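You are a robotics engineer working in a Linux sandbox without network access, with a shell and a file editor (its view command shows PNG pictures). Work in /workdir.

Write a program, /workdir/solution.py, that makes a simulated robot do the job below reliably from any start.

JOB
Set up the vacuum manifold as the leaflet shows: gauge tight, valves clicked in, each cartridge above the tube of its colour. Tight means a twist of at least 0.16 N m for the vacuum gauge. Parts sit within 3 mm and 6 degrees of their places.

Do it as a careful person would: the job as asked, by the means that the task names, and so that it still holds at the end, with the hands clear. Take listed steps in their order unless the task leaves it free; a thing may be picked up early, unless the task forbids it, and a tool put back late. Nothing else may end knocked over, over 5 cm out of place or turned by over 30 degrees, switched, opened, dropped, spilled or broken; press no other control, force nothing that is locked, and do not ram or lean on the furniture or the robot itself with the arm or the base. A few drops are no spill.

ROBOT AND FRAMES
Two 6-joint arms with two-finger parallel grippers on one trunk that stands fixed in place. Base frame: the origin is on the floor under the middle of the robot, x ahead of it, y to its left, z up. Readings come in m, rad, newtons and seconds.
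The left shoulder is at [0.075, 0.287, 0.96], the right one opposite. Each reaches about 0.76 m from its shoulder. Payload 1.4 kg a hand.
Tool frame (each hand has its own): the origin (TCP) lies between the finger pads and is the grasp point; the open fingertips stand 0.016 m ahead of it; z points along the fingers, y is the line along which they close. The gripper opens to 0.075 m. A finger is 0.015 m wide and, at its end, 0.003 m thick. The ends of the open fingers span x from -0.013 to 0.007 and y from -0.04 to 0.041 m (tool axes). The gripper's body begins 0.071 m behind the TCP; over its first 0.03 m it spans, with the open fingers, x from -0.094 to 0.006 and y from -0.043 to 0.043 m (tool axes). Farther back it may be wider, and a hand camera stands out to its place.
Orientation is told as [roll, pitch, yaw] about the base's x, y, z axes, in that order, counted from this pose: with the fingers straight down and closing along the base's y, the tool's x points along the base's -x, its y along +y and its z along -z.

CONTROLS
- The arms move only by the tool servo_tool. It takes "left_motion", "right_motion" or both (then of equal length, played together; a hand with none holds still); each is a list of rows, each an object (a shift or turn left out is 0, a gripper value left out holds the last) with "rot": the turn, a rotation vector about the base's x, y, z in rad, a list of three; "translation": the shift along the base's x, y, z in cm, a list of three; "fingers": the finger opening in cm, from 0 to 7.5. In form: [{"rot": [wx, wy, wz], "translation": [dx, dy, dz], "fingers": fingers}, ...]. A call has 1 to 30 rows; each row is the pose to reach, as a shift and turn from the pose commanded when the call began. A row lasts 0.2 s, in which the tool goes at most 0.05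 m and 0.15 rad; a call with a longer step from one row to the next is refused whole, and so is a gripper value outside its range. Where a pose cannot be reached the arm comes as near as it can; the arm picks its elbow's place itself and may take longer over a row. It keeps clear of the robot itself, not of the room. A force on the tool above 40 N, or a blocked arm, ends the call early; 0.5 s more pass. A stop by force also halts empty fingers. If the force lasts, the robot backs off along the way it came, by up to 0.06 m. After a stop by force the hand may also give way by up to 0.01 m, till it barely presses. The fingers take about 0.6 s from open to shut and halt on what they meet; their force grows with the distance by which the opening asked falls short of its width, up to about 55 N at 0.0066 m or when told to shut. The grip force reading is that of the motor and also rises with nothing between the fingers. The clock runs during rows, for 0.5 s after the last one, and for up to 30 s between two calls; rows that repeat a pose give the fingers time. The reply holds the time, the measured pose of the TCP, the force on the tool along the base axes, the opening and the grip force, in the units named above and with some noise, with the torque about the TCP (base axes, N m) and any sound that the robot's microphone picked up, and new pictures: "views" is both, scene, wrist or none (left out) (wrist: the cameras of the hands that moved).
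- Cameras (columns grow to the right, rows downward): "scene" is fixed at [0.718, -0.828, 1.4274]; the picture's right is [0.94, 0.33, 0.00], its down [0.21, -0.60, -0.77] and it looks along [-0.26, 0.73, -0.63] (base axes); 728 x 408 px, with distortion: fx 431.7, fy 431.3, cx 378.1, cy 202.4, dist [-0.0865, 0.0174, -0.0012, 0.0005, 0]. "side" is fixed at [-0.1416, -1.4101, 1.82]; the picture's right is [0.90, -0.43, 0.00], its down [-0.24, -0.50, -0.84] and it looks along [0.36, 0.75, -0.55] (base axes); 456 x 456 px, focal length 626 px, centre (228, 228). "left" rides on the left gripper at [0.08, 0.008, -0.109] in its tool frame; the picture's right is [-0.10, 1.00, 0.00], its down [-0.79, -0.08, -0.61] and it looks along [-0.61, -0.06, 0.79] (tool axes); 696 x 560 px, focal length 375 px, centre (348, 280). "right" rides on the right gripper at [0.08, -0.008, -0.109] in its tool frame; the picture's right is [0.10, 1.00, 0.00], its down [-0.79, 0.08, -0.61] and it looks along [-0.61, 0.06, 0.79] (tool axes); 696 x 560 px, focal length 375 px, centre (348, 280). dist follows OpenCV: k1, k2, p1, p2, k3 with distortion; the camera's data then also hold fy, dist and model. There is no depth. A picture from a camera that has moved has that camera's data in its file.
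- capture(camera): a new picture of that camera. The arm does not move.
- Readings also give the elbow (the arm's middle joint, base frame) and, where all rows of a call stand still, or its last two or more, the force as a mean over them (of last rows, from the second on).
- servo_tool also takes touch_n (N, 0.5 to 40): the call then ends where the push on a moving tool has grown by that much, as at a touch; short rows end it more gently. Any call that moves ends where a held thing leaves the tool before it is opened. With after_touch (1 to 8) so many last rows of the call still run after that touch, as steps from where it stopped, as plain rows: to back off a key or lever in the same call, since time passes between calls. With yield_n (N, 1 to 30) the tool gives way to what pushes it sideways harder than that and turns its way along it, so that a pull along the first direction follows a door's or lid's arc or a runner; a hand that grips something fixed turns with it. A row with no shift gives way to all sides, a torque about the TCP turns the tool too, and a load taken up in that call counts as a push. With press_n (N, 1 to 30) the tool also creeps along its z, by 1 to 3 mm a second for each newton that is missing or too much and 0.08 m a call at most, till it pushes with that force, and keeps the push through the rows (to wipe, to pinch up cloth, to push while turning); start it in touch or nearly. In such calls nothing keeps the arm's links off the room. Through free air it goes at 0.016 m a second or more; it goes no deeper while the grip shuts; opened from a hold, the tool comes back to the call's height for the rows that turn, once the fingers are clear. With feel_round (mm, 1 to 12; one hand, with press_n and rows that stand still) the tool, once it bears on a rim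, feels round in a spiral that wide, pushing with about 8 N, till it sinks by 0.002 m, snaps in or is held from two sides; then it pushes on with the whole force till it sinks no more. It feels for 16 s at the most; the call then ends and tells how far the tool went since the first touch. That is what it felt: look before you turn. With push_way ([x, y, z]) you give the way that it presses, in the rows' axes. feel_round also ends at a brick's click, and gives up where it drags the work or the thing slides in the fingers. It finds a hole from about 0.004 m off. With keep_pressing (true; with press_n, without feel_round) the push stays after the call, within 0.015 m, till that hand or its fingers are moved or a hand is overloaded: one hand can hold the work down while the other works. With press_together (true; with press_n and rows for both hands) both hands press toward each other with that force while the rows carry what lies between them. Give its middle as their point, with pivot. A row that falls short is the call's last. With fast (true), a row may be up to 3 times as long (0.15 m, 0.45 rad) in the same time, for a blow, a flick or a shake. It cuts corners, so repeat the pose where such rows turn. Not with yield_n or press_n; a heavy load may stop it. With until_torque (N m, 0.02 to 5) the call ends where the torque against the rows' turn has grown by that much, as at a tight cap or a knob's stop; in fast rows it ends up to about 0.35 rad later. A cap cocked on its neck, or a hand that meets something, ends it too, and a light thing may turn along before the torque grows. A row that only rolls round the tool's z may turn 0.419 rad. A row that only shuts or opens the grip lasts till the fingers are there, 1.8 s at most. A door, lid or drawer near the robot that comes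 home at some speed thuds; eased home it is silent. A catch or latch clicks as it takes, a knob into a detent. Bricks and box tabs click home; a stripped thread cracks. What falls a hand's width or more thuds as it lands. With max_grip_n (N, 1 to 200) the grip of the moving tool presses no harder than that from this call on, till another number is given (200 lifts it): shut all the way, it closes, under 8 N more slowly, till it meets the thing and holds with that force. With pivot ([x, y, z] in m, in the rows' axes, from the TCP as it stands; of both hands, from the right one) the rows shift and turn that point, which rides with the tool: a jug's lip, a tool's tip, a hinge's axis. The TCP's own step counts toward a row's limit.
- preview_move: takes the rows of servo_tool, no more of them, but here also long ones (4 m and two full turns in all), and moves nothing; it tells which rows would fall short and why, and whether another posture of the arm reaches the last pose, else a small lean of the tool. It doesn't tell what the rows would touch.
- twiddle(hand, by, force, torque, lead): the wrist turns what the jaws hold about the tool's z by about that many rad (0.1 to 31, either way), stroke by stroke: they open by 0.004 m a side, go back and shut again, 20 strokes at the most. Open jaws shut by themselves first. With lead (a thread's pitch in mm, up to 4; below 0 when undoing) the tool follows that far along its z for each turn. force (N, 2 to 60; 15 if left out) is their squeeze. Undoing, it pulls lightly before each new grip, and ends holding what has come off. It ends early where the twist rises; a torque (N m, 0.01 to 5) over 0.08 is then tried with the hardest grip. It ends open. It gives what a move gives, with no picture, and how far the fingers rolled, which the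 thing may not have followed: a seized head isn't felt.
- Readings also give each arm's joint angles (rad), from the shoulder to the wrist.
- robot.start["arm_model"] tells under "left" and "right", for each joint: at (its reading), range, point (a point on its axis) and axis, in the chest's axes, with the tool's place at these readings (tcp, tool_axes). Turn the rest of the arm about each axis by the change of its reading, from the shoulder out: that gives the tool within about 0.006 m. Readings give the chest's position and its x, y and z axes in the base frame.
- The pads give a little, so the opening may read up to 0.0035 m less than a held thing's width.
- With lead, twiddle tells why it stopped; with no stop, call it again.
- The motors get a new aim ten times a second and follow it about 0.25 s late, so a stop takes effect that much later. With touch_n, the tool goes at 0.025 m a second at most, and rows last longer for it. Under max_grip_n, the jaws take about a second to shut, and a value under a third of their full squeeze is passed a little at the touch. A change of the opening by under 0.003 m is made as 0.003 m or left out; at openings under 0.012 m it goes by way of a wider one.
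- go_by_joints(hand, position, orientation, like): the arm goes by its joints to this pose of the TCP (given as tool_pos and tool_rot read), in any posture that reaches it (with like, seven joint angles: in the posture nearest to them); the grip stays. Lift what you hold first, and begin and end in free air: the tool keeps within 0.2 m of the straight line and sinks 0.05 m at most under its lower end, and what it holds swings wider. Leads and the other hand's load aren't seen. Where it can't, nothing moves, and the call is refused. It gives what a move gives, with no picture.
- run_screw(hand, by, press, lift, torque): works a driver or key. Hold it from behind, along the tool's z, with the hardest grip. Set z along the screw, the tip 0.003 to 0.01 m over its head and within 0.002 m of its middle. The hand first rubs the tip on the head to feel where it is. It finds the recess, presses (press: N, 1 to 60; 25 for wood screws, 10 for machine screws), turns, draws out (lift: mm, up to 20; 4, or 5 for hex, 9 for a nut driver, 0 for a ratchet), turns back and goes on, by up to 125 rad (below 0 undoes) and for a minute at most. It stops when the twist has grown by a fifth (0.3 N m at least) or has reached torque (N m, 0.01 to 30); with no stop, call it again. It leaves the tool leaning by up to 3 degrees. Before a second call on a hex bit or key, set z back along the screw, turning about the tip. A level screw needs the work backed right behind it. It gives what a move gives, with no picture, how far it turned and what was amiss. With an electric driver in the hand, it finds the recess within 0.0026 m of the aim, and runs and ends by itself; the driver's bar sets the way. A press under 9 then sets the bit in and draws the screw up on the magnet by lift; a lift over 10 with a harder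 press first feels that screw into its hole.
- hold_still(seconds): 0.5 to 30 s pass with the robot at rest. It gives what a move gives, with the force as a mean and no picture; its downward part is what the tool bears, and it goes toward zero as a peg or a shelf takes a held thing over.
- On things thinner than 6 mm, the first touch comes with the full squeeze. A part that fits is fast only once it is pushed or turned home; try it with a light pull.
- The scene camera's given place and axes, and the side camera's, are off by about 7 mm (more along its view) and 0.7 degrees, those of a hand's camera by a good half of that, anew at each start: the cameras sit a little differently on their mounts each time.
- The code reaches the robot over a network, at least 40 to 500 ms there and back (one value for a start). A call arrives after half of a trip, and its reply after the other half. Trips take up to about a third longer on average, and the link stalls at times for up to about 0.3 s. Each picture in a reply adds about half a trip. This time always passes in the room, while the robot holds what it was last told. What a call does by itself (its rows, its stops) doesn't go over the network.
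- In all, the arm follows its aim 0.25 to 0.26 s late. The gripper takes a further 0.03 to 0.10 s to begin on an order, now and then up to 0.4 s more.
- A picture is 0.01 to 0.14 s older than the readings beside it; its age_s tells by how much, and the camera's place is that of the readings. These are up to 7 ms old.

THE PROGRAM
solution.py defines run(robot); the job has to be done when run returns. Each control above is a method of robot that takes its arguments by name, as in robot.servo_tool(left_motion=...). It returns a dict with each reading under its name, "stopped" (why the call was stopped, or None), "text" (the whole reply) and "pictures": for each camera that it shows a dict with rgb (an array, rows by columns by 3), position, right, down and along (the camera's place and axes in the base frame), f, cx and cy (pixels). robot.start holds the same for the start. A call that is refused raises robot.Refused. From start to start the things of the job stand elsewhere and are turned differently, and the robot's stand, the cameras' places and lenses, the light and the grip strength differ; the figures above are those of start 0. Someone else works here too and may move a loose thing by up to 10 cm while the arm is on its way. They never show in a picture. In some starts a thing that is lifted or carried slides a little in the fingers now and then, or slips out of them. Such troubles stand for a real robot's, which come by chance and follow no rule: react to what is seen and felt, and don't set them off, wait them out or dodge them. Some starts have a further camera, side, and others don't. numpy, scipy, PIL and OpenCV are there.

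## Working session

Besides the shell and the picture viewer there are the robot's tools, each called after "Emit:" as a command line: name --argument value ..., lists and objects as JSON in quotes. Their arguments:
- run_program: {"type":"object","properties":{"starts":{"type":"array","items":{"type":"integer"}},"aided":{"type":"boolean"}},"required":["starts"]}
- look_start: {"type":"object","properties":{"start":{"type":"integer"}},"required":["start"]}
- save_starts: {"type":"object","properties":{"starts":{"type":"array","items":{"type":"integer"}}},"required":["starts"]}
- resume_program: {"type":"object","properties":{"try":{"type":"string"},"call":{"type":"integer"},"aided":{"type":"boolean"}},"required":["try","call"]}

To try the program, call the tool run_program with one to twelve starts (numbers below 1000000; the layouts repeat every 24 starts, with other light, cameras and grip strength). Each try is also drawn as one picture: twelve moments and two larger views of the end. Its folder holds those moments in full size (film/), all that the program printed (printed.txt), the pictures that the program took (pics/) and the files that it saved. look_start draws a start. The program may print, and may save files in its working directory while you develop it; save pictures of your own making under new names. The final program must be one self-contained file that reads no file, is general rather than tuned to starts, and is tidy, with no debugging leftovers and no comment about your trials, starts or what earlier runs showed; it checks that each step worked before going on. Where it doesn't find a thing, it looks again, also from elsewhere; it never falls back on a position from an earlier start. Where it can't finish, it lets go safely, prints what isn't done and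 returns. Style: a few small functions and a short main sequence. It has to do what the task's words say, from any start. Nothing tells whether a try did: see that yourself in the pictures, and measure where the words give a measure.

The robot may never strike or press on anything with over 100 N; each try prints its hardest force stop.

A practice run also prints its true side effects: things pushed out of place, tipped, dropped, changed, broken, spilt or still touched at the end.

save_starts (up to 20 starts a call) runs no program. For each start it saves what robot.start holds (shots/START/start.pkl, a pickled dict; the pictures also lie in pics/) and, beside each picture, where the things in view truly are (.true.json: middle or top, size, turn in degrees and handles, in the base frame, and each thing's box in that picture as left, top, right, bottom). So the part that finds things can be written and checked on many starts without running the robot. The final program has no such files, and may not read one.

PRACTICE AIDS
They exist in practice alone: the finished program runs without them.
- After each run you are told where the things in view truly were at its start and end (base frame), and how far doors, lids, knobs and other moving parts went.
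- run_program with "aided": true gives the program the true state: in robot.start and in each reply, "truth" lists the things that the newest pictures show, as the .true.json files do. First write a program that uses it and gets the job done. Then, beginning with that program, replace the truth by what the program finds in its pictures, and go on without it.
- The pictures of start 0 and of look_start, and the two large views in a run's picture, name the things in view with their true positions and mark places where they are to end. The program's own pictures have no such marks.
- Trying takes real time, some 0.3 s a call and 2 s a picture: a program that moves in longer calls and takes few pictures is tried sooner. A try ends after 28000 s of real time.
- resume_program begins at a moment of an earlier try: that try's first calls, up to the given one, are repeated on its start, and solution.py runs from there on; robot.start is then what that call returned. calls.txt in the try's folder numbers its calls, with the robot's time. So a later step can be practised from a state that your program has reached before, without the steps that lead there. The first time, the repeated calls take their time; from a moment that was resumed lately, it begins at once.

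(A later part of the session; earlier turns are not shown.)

View /workdir/v/a.png

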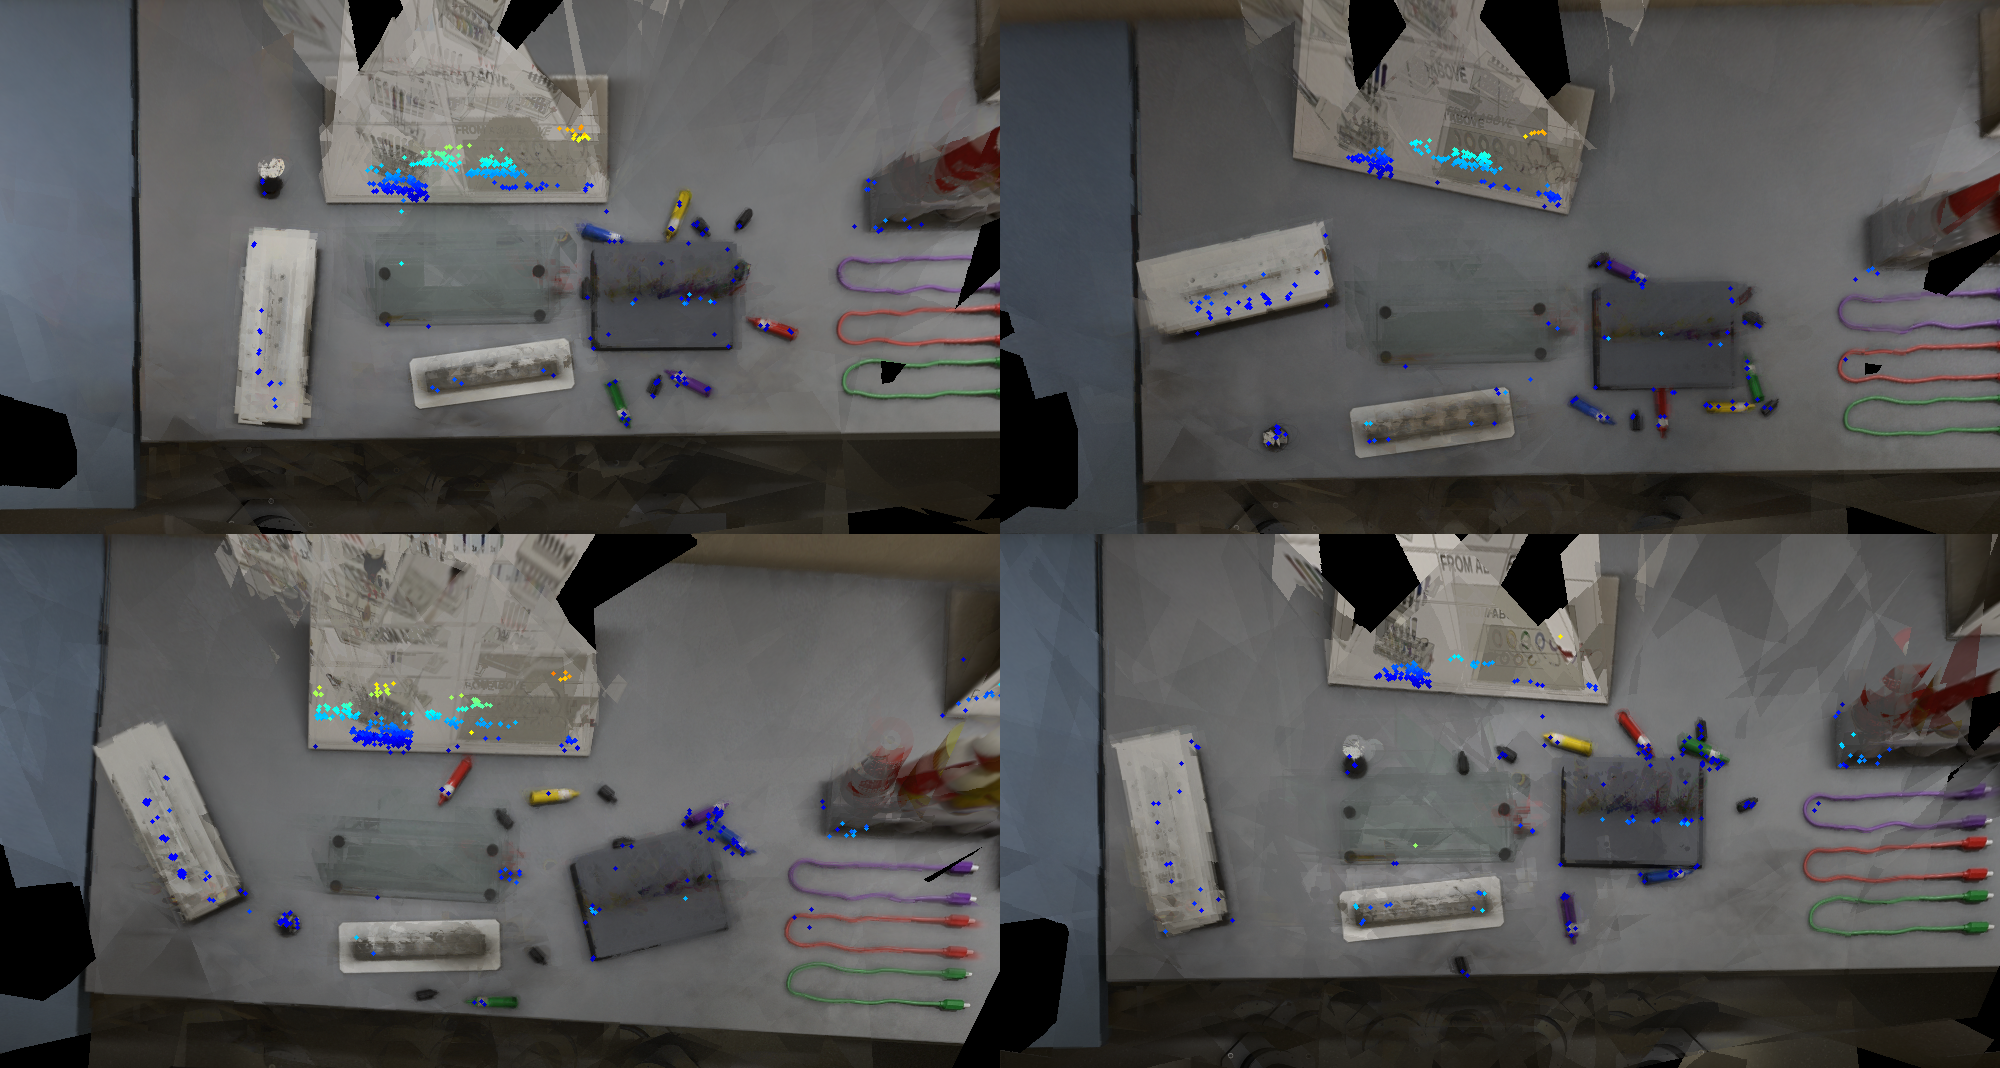

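```bash
cd /workdir && ls && ls dev src runs && wc -l src/*.py && cat src/a_geometry.py src/b_shapes.py
```

```text
dev
pics
runs
shots
solution.py
src
start0
v
dev:
__pycache__
ba.py
ba005.pkl
base0.py
build.py
core.py
data.py
expA.py
expB.py
expC.py
expD.py
fit.py
fit005.pkl
geo1.py
geo2.py
geo3.py
geo4.py
geo5.py
geo6.py
geo7.py
k.py
kin0.py
m005.pkl
meas.py
mont.py
sfm.py
shapes0.py
survey_opt.py
t.py
util.py
vw.py

runs:
002_start1
004_start0
005_start0
006_start0
007_start0
007_start1
007_start2
007_start3
008_start0
008_start2
009_start2

src:
a_geometry.py
b_shapes.py
c_parts.py
d_vision.py
d_vision2.py
e_arms.py
  140 src/a_geometry.py
   89 src/b_shapes.py
   70 src/c_parts.py
  276 src/d_vision.py
   53 src/d_vision2.py
   55 src/e_arms.py
  683 total
"""Sets up the vacuum manifold with both arms, guided by the hand cameras."""
import itertools
from functools import cached_property

import cv2
import numpy as np
from scipy.spatial import ConvexHull
from scipy.spatial.transform import Rotation

MM = 0.001
TABLE = 0.74
UP = np.array([0.0, 0.0, 1.0])
inv, norm = np.linalg.inv, np.linalg.norm


# ---------------------------------------------------------------- poses

def shift(x=0.0, y=0.0, z=0.0):
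    T = np.eye(4)
    T[:3, 3] = x, y, z
    return T


def turn(x=0.0, y=0.0, z=0.0):
    T = np.eye(4)
    T[:3, :3] = cv2.Rodrigues(np.array([x, y, z], float))[0]
    return T


def frame(x_axis, z_axis, origin):
    z = unit(z_axis)
    y = unit(np.cross(z, x_axis))
    T = shift(*origin)
    T[:3, :3] = np.column_stack([np.cross(y, z), y, z])
    return T


def unit(v):
    return v / np.maximum(norm(v, axis=-1, keepdims=True), 1e-12)


def apply(T, points):
    return np.asarray(points) @ T[:3, :3].T + T[:3, 3]


def rotvec(T):
    return Rotation.from_matrix(T[:3, :3]).as_rotvec()


def nudge(six):
    return shift(*six[:3]) @ turn(*six[3:])


def blend(A, B, part):
    origin = A[:3, 3] + part * (B[:3, 3] - A[:3, 3])
    return shift(*origin) @ turn(*part * rotvec(B @ inv(A))) @ shift(*-A[:3, 3]) @ A


def adjoint(T):
    """Turns a small motion (shift, turn) in the axes of T into one in the base frame."""
    R = T[:3, :3]
    return np.block([[R, np.cross(T[:3, 3], R.T).T], [np.zeros((3, 3)), R]])


def heading(v):
    return np.arctan2(v[1], v[0])


# ---------------------------------------------------------------- kinematics

SIGN = {"left": 1, "right": -1}
LOWER = np.array([-2.583, -1.535, 0.30, -1.535, 0.035, -2.059])
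UPPER = np.array([3.019, 2.059, 3.054, 1.535, 3.106, 2.059])
STIFFNESS = np.array([80.0, 80.0, 80.0, 10.0, 10.0, 10.0])
UPPER_ARM, FOREARM, WRIST, HAND = 0.264, (0.245, 0.06), 0.074, (0.044, 0.1663)
LINK_MASSES = ((1, 1.4, (0, 0, 0.13)), (2, 1.0, (0.12, 0, 0.055)), (3, 0.45, (0, 0, -0.05)),
               (4, 0.4, (0, 0, -0.02)), (6, 0.75, (-0.035, 0, -0.09)))
DOWN = np.diag([-1.0, 1.0, -1.0, 1.0])


def shoulder(side):
    return np.array([0.06, 0.3 * SIGN[side], 0.96])


def links(side, q):
    """The frames of the six joints and of the tool."""
    s, half = SIGN[side], np.pi / 2
    steps = (shift(*shoulder(side)) @ turn(z=-s * q[0]), shift(x=0.02) @ turn(y=q[1]),
             shift(z=UPPER_ARM) @ turn(y=q[2] - half), shift(FOREARM[0], 0, FOREARM[1]) @ turn(y=q[3] - half),
             shift(z=-WRIST) @ turn(x=s * (q[4] - half)), turn(z=s * q[5]), shift(-HAND[0], 0, -HAND[1]) @ DOWN)
    return list(itertools.accumulate(steps, np.matmul))


def forward(side, q):
    return links(side, q)[-1]


def inverse(side, T):
    """The joint angles for a tool pose, or None where it is out of reach."""
    s = SIGN[side]
    w = T[:3, 3] - HAND[0] * T[:3, 0] - HAND[1] * T[:3, 2] - shoulder(side)
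    M = turn(z=-heading(w)) @ T @ DOWN
    pitch = np.arctan2(M[0, 2], M[2, 2])
    r, z = np.hypot(w[0], w[1]) - 0.02 + WRIST * np.sin(pitch), w[2] + WRIST * np.cos(pitch)
    a, b = UPPER_ARM, np.hypot(*FOREARM)
    cosine = (r * r + z * z - a * a - b * b) / (2 * a * b)
    if abs(cosine) > 1:
        return None
    bend = np.arccos(cosine)
    q2 = np.arctan2(r, z) - np.arctan2(b * np.sin(bend), a + b * cosine)
    q3 = bend + heading(FOREARM)
    return np.array([-s * heading(w), q2, q3, pitch - q2 - q3 + np.pi,
                     np.pi / 2 - s * np.arcsin(np.clip(M[1, 2], -1, 1)), s * np.arctan2(M[1, 0], M[1, 1])])


def screws(side, q):
    """The motion (shift at the base's origin, turn) that each joint gives; one column a joint."""
    s, frames = SIGN[side], links(side, q)
    local = ((0, 0, -s), (0, 1, 0), (0, 1, 0), (0, 1, 0), (s, 0, 0), (0, 0, s))
    axes = np.array([T[:3, :3] @ axis for T, axis in zip(frames, local)])
    return np.hstack([np.cross([T[:3, 3] for T in frames[:6]], axes), axes]).T


def torques(side, q, force, point):
    return screws(side, q).T @ np.r_[force, np.cross(point, force)]


def gravity(side, q):
    frames, S, load = links(side, q), screws(side, q), np.zeros(6)
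    for link, mass, centre in LINK_MASSES:
        x, y, _ = apply(frames[link], centre)
        load[:link + 1] += 9.81 * mass * (S.T @ [0, 0, -1, -y, x, 0])[:link + 1]
    return load


def joint_readings(side, reply):
    """The joint angles of a reply, made finer by the tool's position."""
    q = np.delete(reply[side + "_joint angles"], 2)
    tip, S = forward(side, q)[:3, 3], screws(side, q)
    return q + np.linalg.lstsq(S[:3] + np.cross(S[3:].T, tip).T, reply[side + "_tool_pos"] - tip, rcond=None)[0]


# ---------------------------------------------------------------- shapes (figures in mm)

class Shape:
    """Convex solids, for hiding and clearance, and the edges that a picture shows of them.

    Each edge has a look: the picture channel that rises towards the edge's inner side.
    """

    def __init__(self, name="", clear=False):
        self.name, self.clear, self.solids, self.lines, self.rounds, self.rings = name, clear, [], [], [], []

    def solid(self, corners, look=None):
        corners = np.array(corners, float) * MM
        hull = ConvexHull(corners)
        planes = np.unique(hull.equations.round(6), axis=0)
        self.solids.append((planes, corners[hull.vertices]))
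        on = np.abs(corners @ planes[:, :3].T + planes[:, 3]) < 0.005 * MM
        for i, j in itertools.combinations(hull.vertices if look else (), 2):
            faces = planes[on[i] & on[j], :3]
            if len(faces) == 2 and faces[0] @ faces[1] < 0.97:
                self.lines.append((corners[i], corners[j], faces, look))
        return self

    def box(self, xs, ys, zs, look=None, bevel=0):
        cuts = ((bevel, 0), (0, bevel)) if bevel else ((0, 0),)
        return self.solid([(x - np.sign(x) * u, y - np.sign(y) * v, z)
                           for x in xs for y in ys for z in zs for u, v in cuts], look)

    def wires(self, xs, ys, zs):
        """The edges of a box of glass."""
        self.lines += [(a, b, np.vstack([np.eye(3), -np.eye(3), faces]), "any")
                       for a, b, faces, _ in Shape().box(xs, ys, zs, "any").lines]
        return self

    def round(self, profile, look=None, at=np.eye(4)):
        """A convex solid of revolution, from its (radius, z) profile."""
        self.solid(apply(at, [(r * MM * np.cos(a), r * MM * np.sin(a), z * MM) for r, z in profile
                              for a in np.arange(12) * np.pi / 6]) / MM)
        if look:
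            self.rounds.append((np.array(profile) * MM, at, look))
        return self

    def ring(self, x, y, z, radius, look):
        self.rings.append((np.array([x, y, z]) * MM, radius * MM, look))
        return self

    @cached_property
    def corners(self):
        return np.vstack([corners for _, corners in self.solids])

    def edges(self, eye, step):
        """Yields points, tangents, outward directions and the look of the edges seen from eye."""
        for a, b, faces, look in self.lines:
            facing = faces @ unit(eye - (a + b) / 2)
            if facing.max() > 0.05 and norm(b - a) > step:
                points = np.linspace(a, b, 2 * int(norm(b - a) / step) + 1)[1::2]
                yield points, b - a, faces.sum(0), look if facing.min() < 0 else "any"
        for centre, radius, look in self.rings:
            out = circle(max(10, int(2 * np.pi * radius / step)))
            if unit(eye - centre)[2] > 0.2:
                yield centre + radius * out, np.cross(UP, out), out, look
        for profile, at, look in self.rounds:
            for points, tangents, out in outline(profile, apply(inv(at), eye), step):
                yield apply(at, points), tangents @ at[:3, :3].T, out @ at[:3, :3].T, look


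def circle(count):
    angles = np.arange(count) * 2 * np.pi / count
    return np.column_stack([np.cos(angles), np.sin(angles), 0 * angles])


def outline(profile, eye, step):
    """The silhouette of a convex solid of revolution: its flanks and parts of its rims."""
    slopes = [(0, -1)] + [unit(np.array([z1 - z0, r0 - r1])) for (r0, z0), (r1, z1) in zip(profile, profile[1:])] + [(0, 1)]
    for (r0, z0), (r1, z1), (nr, nz) in zip(profile, profile[1:], slopes[1:]):
        cosine = (r0 - nz / nr * (eye[2] - z0)) / max(np.hypot(eye[0], eye[1]), 1e-9)
        for way in (1, -1) if abs(cosine) < 1 else ():
            angle = heading(eye) + way * np.arccos(cosine)
            out = np.array([np.cos(angle), np.sin(angle), 0])
            a, b = r0 * out + z0 * UP, r1 * out + z1 * UP
            yield np.linspace(a, b, 2 * max(1, int(norm(b - a) / step)) + 1)[1::2], b - a, nr * out + nz * UP
    for (r, z), below, above in zip(profile, slopes, slopes[1:]):
        out = circle(max(10, int(2 * np.pi * r / step)))
        points = r * out + z * UP
        one, other = (nr * out + nz * UP for nr, nz in (below, above))
        rim = ((eye - points) * one).sum(1) * ((eye - points) * other).sum(1) < 0
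        yield points[rim], np.cross(UP, out)[rim], (one + other)[rim]
```

```bash
cd /workdir && cat src/c_parts.py src/d_vision.py
```

```text
def finger(s):
    pad = [(x, s * y, z) for x, y, z in ((6, 0, 16), (6, 2.2, 16), (-4, 0, 16), (-4, 2.2, 16), (6.5, 0.6, -15),
                                         (6.5, 7.5, -15), (-28, 0.6, -15), (-28, 7.5, -15))]
    middle = [(x, s * y, z) for x, y, z in ((6.5, 0.6, -15), (6.5, 7.5, -15), (-28, 0.6, -15), (-28, 7.5, -15),
                                            (7, 2, -42), (7, 21, -42), (-56, 2, -42), (-56, 21, -42))]
    root = [(x, s * y, z) for x, y, z in ((7, 2, -42), (7, 21, -42), (-56, 2, -42), (-56, 21, -42), (7, 2, -56), (7, 25, -56),
                                          (-94, 2, -54), (-94, 25, -54), (7, 2, -71), (7, 25, -71), (-94, 2, -71), (-94, 25, -71))]
    return Shape().solid(pad, "dark").solid(middle).solid(root)


FINGERS = {s: finger(s) for s in (1, -1)}
PALM = Shape().box((-94, 7), (-43, 43), (-92, -62))
MOUNTS = {side: frame(np.array([-0.0975 * s, 0.9952, 0]), np.array([-0.6087, -0.0597 * s, 0.7912]), (0.08, 0.008 * s, -0.109))
          for side, s in SIGN.items()}
COLOURS = ("red", "yellow", "green", "blue", "purple")
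PLACES = np.arange(-60, 61, 30)


def tank_shape():
    tank, nozzle = Shape("tank", clear=True), shift(z=41.7 * MM) @ turn(y=np.pi / 2)
    tank.box((-130, 130), (-47.5, 47.5), (0, 11)).box((-116, -43), (-47.7, -47.5), (16, 31), "yellow")
    tank.wires((-130, 130), (-47.5, 47.5), (5, 109)).wires((-122, 122), (-39.5, 39.5), (11, 109))
    for s in (1, -1):
        tank.box((-130, 130), (s * 39.5, s * 47.5), (0, 109)).box((s * 122, s * 130), (-47.5, 47.5), (0, 109))
        tank.ring(s * 116.2, 33.6, 3, 9.4, "dark").ring(s * 116.2, -33.6, 3, 9.4, "dark")
    return tank.round([(10.8, 130), (10.8, 142)], "red", nozzle).round([(3.7, 142), (3.7, 160)], "red", nozzle)


def rack_shape():
    rack = Shape("rack").box((-120.5, 120.5), (-38, 38), (0, 4.5), "light", bevel=6)
    rack.box((-90.5, 90.5), (-16, 16), (46, 52), "any").box((-85.5, 85.5), (-15, 15), (4.5, 10.5))
    rack.box((90.5, 98.5), (-16, 16), (4.5, 92), "any").box((-98.5, -90.5), (-16, 16), (4.5, 92), "any")
    for x in PLACES:
        rack.ring(x, 0, 52, 8.3, "any")
    return rack


def cover_shape():
    cover, stud = Shape("cover").box((-135, 135), (-52.5, 52.5), (26, 34), "light"), shift(110 * MM)
    cover.box((-80, 80), (-13, 13), (34, 51), "any").box((-120, 120), (-37.5, 37.5), (0, 26))
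    for x in PLACES:
        cover.ring(x, 0, 51, 2.55, "dark")
    return cover.round([(7.9, 34), (7.9, 42)], "yellow", stud).round([(3.9, 42), (3.9, 50.5)], "yellow", stud)


def stand_shape():
    stand = Shape("stand").box((-105, 105), (-75, 75), (0, 20), "any", bevel=2)
    for x, y in STAND_HOLES:
        stand.ring(x, y, 20, 2.5, "dark")
    return stand


def tube_shape(colour):
    return Shape(colour + " tube").round([(3, 0), (6, 2.5), (7.9, 7), (8, 78)], colour)


def cartridge_shape(colour):
    cartridge = Shape(colour + " cartridge").round([(1, 0), (2.2, 1.5), (2.3, 10)], colour)
    cartridge.round([(5.5, 10.3), (7, 14.6)], colour).round([(7, 14.6), (7, 30.6)], "light")
    return cartridge.round([(7, 30.6), (7, 71)], colour).round([(9, 71), (9, 73)], colour)


STAND_HOLES = list(itertools.product(range(-80, 81, 40), (-52, 52)))
TANK, RACK, COVER, STAND = tank_shape(), rack_shape(), cover_shape(), stand_shape()
TUBES, CARTRIDGES = [tube_shape(c) for c in COLOURS], [cartridge_shape(c) for c in COLOURS]
VALVE = Shape("valve").round([(1, 0), (2.2, 1.5), (2.35, 9)], "dark").round([(6.8, 9.1), (6.8, 31)], "dark")
GAUGE = (Shape("gauge").round([(8.4, 0), (8.4, 14)], "yellow").round([(17.8, 14), (17.8, 29)], "dark")
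         .ring(0, 0, 30, 16.3, "light"))


# ---------------------------------------------------------------- pictures

HUES = {"red": (0.82, -0.40, -0.42), "yellow": (0.55, 0.24, -0.79), "green": (-0.50, 0.81, -0.31),
        "blue": (-0.62, -0.15, 0.77), "purple": (0.20, -0.78, 0.58)}
STAND_DOUBT = np.array([1e-4, 1e-4, 0.01, 0.02, 0.02, 1e-4])
MOUNT_DOUBT = np.r_[0.003, 0.003, 0.006, [0.006] * 3]
OFFSET_DOUBT = np.array([0.04, 0.02, 0.02, 0.08, 0.04, 0.04])
SAG_DOUBT = np.array([0.003, 0.001, 0.002, 0.008, 0.008, 0.008])
PLAY_DOUBT = np.full(6, 0.002)
RESIDUE_DOUBT = np.full(6, 0.0012)


class Calibration:
    """How the robot truly stands against its readings: its lean, the cameras' mounts, the joints' errors."""

    doubt = np.r_[STAND_DOUBT, np.tile(np.r_[MOUNT_DOUBT, OFFSET_DOUBT, SAG_DOUBT, PLAY_DOUBT], 2)]
    first = {"left": 6, "right": 30}

    def __init__(self):
        self.values = np.zeros(len(self.doubt))

    def stand(self):
        return nudge(self.values[:6])

    def mount(self, side):
        return MOUNTS[side] @ nudge(self.values[self.first[side]:][:6])

    def error(self, side, terms):
        return terms @ self.values[self.first[side] + 6:][:18]


def error_terms(side, q, play):
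    return np.hstack([np.eye(6), np.diag(gravity(side, q)), np.diag(play)])


class View:
    """A hand camera's picture with the arm's joint readings."""

    def __init__(self, calibration, side, picture, q, play, gap):
        self.calibration, self.side, self.gap = calibration, side, gap
        self.rgb, self.f = balanced(np.asarray(picture["rgb"])), picture["f"]
        self.centre = np.array([picture["cx"], picture["cy"]]) - 0.5
        self.q, self.terms, self.residue, self.channels = q, error_terms(side, q, play), np.zeros(6), {}
        self.fingers = [Thing(FINGERS[s], shift(y=s * gap / 2), FIXED, holder=self) for s in (1, -1)]
        self.update()

    def update(self):
        self.joints = self.q + self.calibration.error(self.side, self.terms) + self.residue
        self.tool = self.calibration.stand() @ forward(self.side, self.joints)
        self.camera = self.tool @ self.calibration.mount(self.side)

    def project(self, points):
        p = apply(inv(self.camera), points)
        return p[..., :2] / np.maximum(p[..., 2:], 0.01) * self.f + self.centre

    def rays(self, pixels):
        return unit(np.column_stack([(pixels - self.centre) / self.f, np.ones(len(pixels))]) @ self.camera[:3, :3].T)

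    def inside(self, pixels, border=3):
        return ((pixels > border) & (pixels < np.array(self.rgb.shape[1::-1]) - 1 - border)).all(-1)

    def channel(self, look):
        if look not in self.channels:
            self.channels[look] = channel(cv2.GaussianBlur(self.rgb.astype(np.float32), (0, 0), 0.6), look)
        return self.channels[look]

    @cached_property
    def free(self):
        """Where the hand itself doesn't hide the scene."""
        mask = np.ones(self.rgb.shape[:2], np.uint8)
        for thing in self.fingers + [Thing(PALM, self.tool)]:
            for _, corners in thing.shape.solids:
                pixels = self.project(apply(thing.pose, corners)).astype(np.int32)
                cv2.fillConvexPoly(mask, cv2.convexHull(pixels), 0)
        return cv2.erode(mask, np.ones((9, 9), np.uint8))


def channel(rgb, look):
    r, g, b = cv2.split(rgb)
    if look in HUES:
        along, across = (cv2.transform(rgb, np.array([way])) for way in (HUES[look], unit(np.cross(HUES[look], [1, 1, 1]))))
        return np.maximum(along - 1.1 * np.abs(across), 0)
    return cv2.min(cv2.min(r, g), b) - 2 * cv2.max(cv2.max(r, g), b) if look == "dark" else (r + g + b) / 3


def balanced(rgb):
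    """The picture without its colour cast: most of what is bright in it is grey or white."""
    pixels = rgb[::4, ::4].reshape(-1, 3) + 1.0
    grey = pixels.mean(1, keepdims=True)
    cast = np.median((pixels / grey)[grey[:, 0] >= np.percentile(grey, 60)], axis=0)
    return cv2.transform(rgb, np.diag(1 / cast))


def sample(image, pixels):
    pixels = pixels.astype(np.float32)
    return cv2.remap(image, pixels[..., 0], pixels[..., 1], cv2.INTER_LINEAR, borderMode=cv2.BORDER_REPLICATE)


# ---------------------------------------------------------------- fitting shapes to pictures

FIXED = np.full(6, 1e-6)
UPRIGHT = np.array([0.02, 0.02, 0.0002, 0.001, 0.001, 0.2])
LOOSE = np.array([0.01, 0.01, 0.01, 0.15, 0.15, 0.15])


class Thing:
    """A shape with its pose: in the base frame, or in the tool frame of the view that holds it."""

    def __init__(self, shape, local, doubt=UPRIGHT, holder=None):
        self.shape, self.local, self.doubt, self.holder = shape, local, doubt, holder
        self.match = self.seen = 0

    @property
    def pose(self):
        return self.holder.tool @ self.local if self.holder else self.local

    def rate(self, matches, looks):
        """Notes how much of its edges the pictures bear out; each look counts about alike."""
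        counts = {look: np.sum(looks == look) for look in set(looks)}
        weights = np.array([1 / (counts[look] + 0.1 * len(looks)) for look in looks])
        self.seen, self.match = len(looks), weights @ matches / max(weights.sum(), 1e-9)

    def hides(self, eye, points):
        back = inv(self.pose)
        eye, points = apply(back, eye), apply(back, points)
        hidden = np.zeros(len(points), bool)
        for planes, _ in () if self.shape.clear else self.shape.solids:
            start = points @ planes[:, :3].T + planes[:, 3] + 0.15 * MM
            rate = (eye - points) @ planes[:, :3].T
            cross = -start / np.where(np.abs(rate) < 1e-9, 1e-9, rate)
            hidden |= np.where(rate < 0, cross, 0).max(1).clip(0) < np.where(rate >= 0, cross, 1).min(1).clip(max=1)
        return hidden


def visible_edges(view, thing, others):
    """Points on the thing's edges that the view shows, their inward normals in the picture, their looks."""
    T, eye = thing.pose, view.camera[:3, 3]
    step = 3.5 * norm(T[:3, 3] - eye) / view.f
    parts = [(np.hstack(np.broadcast_arrays(p, t, o)), [look] * len(p))
             for p, t, o, look in thing.shape.edges(apply(inv(T), eye), step)]
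    rows = np.vstack([np.zeros((0, 9))] + [p[0] for p in parts])
    looks = np.array([look for p in parts for look in p[1]], str)
    points = apply(T, rows[:, :3])
    pixels = view.project(points)
    along, out = (view.project(points + 1e-4 * unit(rows[:, k:k + 3]) @ T[:3, :3].T) - pixels for k in (3, 6))
    normals = unit(along[:, ::-1] * [1, -1])
    normals *= -np.sign((normals * out).sum(1))[:, None]
    keep = view.inside(pixels)
    if thing.holder is not view:
        keep[keep] = view.free[tuple(pixels[keep].astype(int).T[::-1])] > 0
    for other in {thing, *others, *(view.fingers if thing.holder is view else ())}:
        keep[keep] = ~other.hides(eye, points[keep])
    return points[keep], normals[keep], looks[keep]


def edge_offsets(view, points, normals, looks, reach):
    """How far along its normal the picture shows each edge, and how distinct it is (0 to 1)."""
    steps = np.arange(-np.ceil(reach) - 2, np.ceil(reach) + 2.1, 0.5)
    offsets, strengths = np.zeros(len(points)), np.zeros(len(points))
    for look in set(looks):
        k = looks == look
        line = view.project(points[k])[:, None] + normals[k, None] * steps[:, None]
        aside = normals[k, None, ::-1] * [1, -1]
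        values = sum(sample(view.channel(look), line + d * aside) for d in (-1, 0, 1)) / 3
        level = sample(view.channel("light"), line[:, 2:-2]) + 20
        slope = (values[:, 3:-1] - values[:, 1:-3]) / np.sqrt(level * 100)
        slope = np.abs(slope) if look == "any" else slope
        peaks = (slope[:, 1:-1] >= slope[:, :-2]) & (slope[:, 1:-1] > slope[:, 2:])
        merit = peaks * np.minimum(slope[:, 1:-1], 0.25) * np.exp(-(steps[3:-3] / (reach + 0.5)) ** 2)
        best, row = merit.argmax(1), np.arange(k.sum())
        a, b, c = (slope[row, best + i] for i in range(3))
        offsets[k] = steps[3:-3][best] + 0.25 * np.clip((c - a) / np.maximum(2 * b - a - c, 1e-6), -1, 1)
        strengths[k] = (merit.max(1) > 0) * np.clip((b - 0.015) / 0.04, 0, 1)
    return offsets, strengths


def edge_equations(view, thing, others, reach):
    """Equations for the thing's motion against the camera: rows, misses (px), weights and matches."""
    points, normals, looks = visible_edges(view, thing, others)
    offsets, strengths = edge_offsets(view, points, normals, looks, reach)
    p = apply(inv(view.camera), points)
    slope = np.column_stack([normals, -(normals * p[:, :2]).sum(1) / p[:, 2]]) * view.f / p[:, 2:]
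    slope = slope @ view.camera[:3, :3].T
    weights = strengths * np.where(looks == "any", 0.4, 1) * min(1, 150 / max(len(points), 1))
    return np.hstack([slope, np.cross(points, slope)]), offsets, weights, strengths * (np.abs(offsets) < 1.3), looks


def link_equations(one, other, pixels, other_pixels):
    """The same for features that two views share: their rays have to meet."""
    a, b = one.rays(pixels), other.rays(other_pixels)
    base, across = other.camera[:3, 3] - one.camera[:3, 3], np.cross(a, b)
    depth = ((np.cross(base, b) * across).sum(1) / (across ** 2).sum(1).clip(1e-6)).clip(0.15, 2)
    slope = unit(across) * one.f / depth[:, None] / 1.5
    points = one.camera[:3, 3] + a * depth[:, None]
    return np.hstack([slope, np.cross(points, slope)]), slope @ base, np.full(len(a), min(1, 30 / len(a)))


def adjust(views, things, reaches=(6, 4, 3, 2, 1.5, 1.5), others=(), shared=(), calibrate=False, slack=1.0):
    """Fits the things' poses, the views' residues and, if asked, the arms' calibrations to the pictures."""
    calibrations = [views[0].calibration] if calibrate else []
    doubts = ([(c, c.doubt) for c in calibrations] + [(v, RESIDUE_DOUBT * slack) for v in views]
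              + [(t, t.doubt) for t in things])
    ends = np.cumsum([len(doubt) for _, doubt in doubts])
    span = {owner: slice(end - len(doubt), end) for (owner, doubt), end in zip(doubts, ends)}
    prior = 1 / np.concatenate([doubt for _, doubt in doubts]) ** 2
    x = np.concatenate([c.values for c in calibrations] + [v.residue for v in views] + [np.zeros(6 * len(things))])
    guesses = {thing: thing.local for thing in things}

    def motion(owner, camera=False):
        """How the tool or camera of a view, or a thing, moves with the unknowns."""
        M = np.zeros((6, len(x)))
        if isinstance(owner, Thing):
            M = motion(owner.holder) if owner.holder in span else M
            if owner in span:
                M[:, span[owner]] = adjoint(owner.pose)
            return M
        M[:, span[owner]] = S = adjoint(owner.calibration.stand()) @ screws(owner.side, owner.joints)
        if calibrate:
            first = Calibration.first[owner.side]
            M[:, :6], M[:, first:first + 24] = np.eye(6), np.hstack([adjoint(owner.camera) * camera, S @ owner.terms])
        return M

    for reach in reaches:
        cameras = {view: motion(view, True) for view in views}
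        blocks = [(cameras[a] - cameras[b], *link_equations(a, b, *pixels)) for a, b, *pixels in shared]
        for thing in things:
            found = {view: edge_equations(view, thing, [*things, *others], reach) for view in views}
            blocks += [(motion(thing) - cameras[view], *equations[:3]) for view, equations in found.items()]
            thing.rate(*(np.concatenate([equations[k] for equations in found.values()]) for k in (3, 4)))
        for view in views if calibrate else ():
            blocks += [(motion(finger) - cameras[view], *edge_equations(view, finger, (), 2 * reach)[:3])
                       for finger in view.fingers]
        step = robust_step(blocks, prior, x, 0.2 + 0.25 * reach)
        x = x + step
        for calibration in calibrations:
            calibration.values = x[span[calibration]]
        for view in views:
            view.residue = x[span[view]]
            view.update()
        for thing in things:
            thing.local = guesses[thing] @ nudge(x[span[thing]])


def robust_step(blocks, prior, x, spread):
    step = np.zeros(len(x))
    for width in (3 * spread, 1.7 * spread, spread, spread):
        H, g = np.diag(prior), -prior * x
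        for M, rows, misses, weights in blocks:
            w = weights / (1 + ((misses - rows @ (M @ step)) / width) ** 2) ** 1.5 / (2 * spread) ** 2
            H += M.T @ ((rows.T * w) @ rows) @ M
            g += M.T @ (rows.T @ (w * misses))
        step = np.linalg.solve(H, g)
    return step


def shared_features(views):
    """Pairs of views with the pixels of the features that both show."""
    sift, found, pairs = cv2.SIFT_create(1500, contrastThreshold=0.015), [], []
    for view in views:
        keys, codes = sift.detectAndCompute(cv2.cvtColor(view.rgb, cv2.COLOR_RGB2GRAY), cv2.erode(view.free, np.ones((25, 25))))
        if len(keys) > 20:
            found.append((view, np.array([key.pt for key in keys]) - 0.25, np.sqrt(codes / codes.sum(1, keepdims=True))))
    for (one, here, codes), (other, there, other_codes) in itertools.combinations(found, 2):
        distance = np.sqrt(np.maximum(2 - 2 * codes @ other_codes.T, 0))
        best, (first, second) = distance.argmin(1), np.partition(distance, 1, axis=1)[:, :2].T
        good = (first < 0.8 * second) & (distance.argmin(0)[best] == np.arange(len(best)))
        a, b = here[good], there[best[good]]
        near = np.abs(link_equations(one, other, a, b)[1]) < 50 if len(a) else []
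        if np.sum(near) >= 12:
            a, b = a[near], b[near]
            _, good = cv2.findEssentialMat(a, b, one.f, tuple(one.centre), cv2.RANSAC, 0.999, 1.0)
            if good is not None and good.sum() >= 10:
                pairs.append((one, other, a[good.ravel() > 0], b[good.ravel() > 0]))
    return pairs
```

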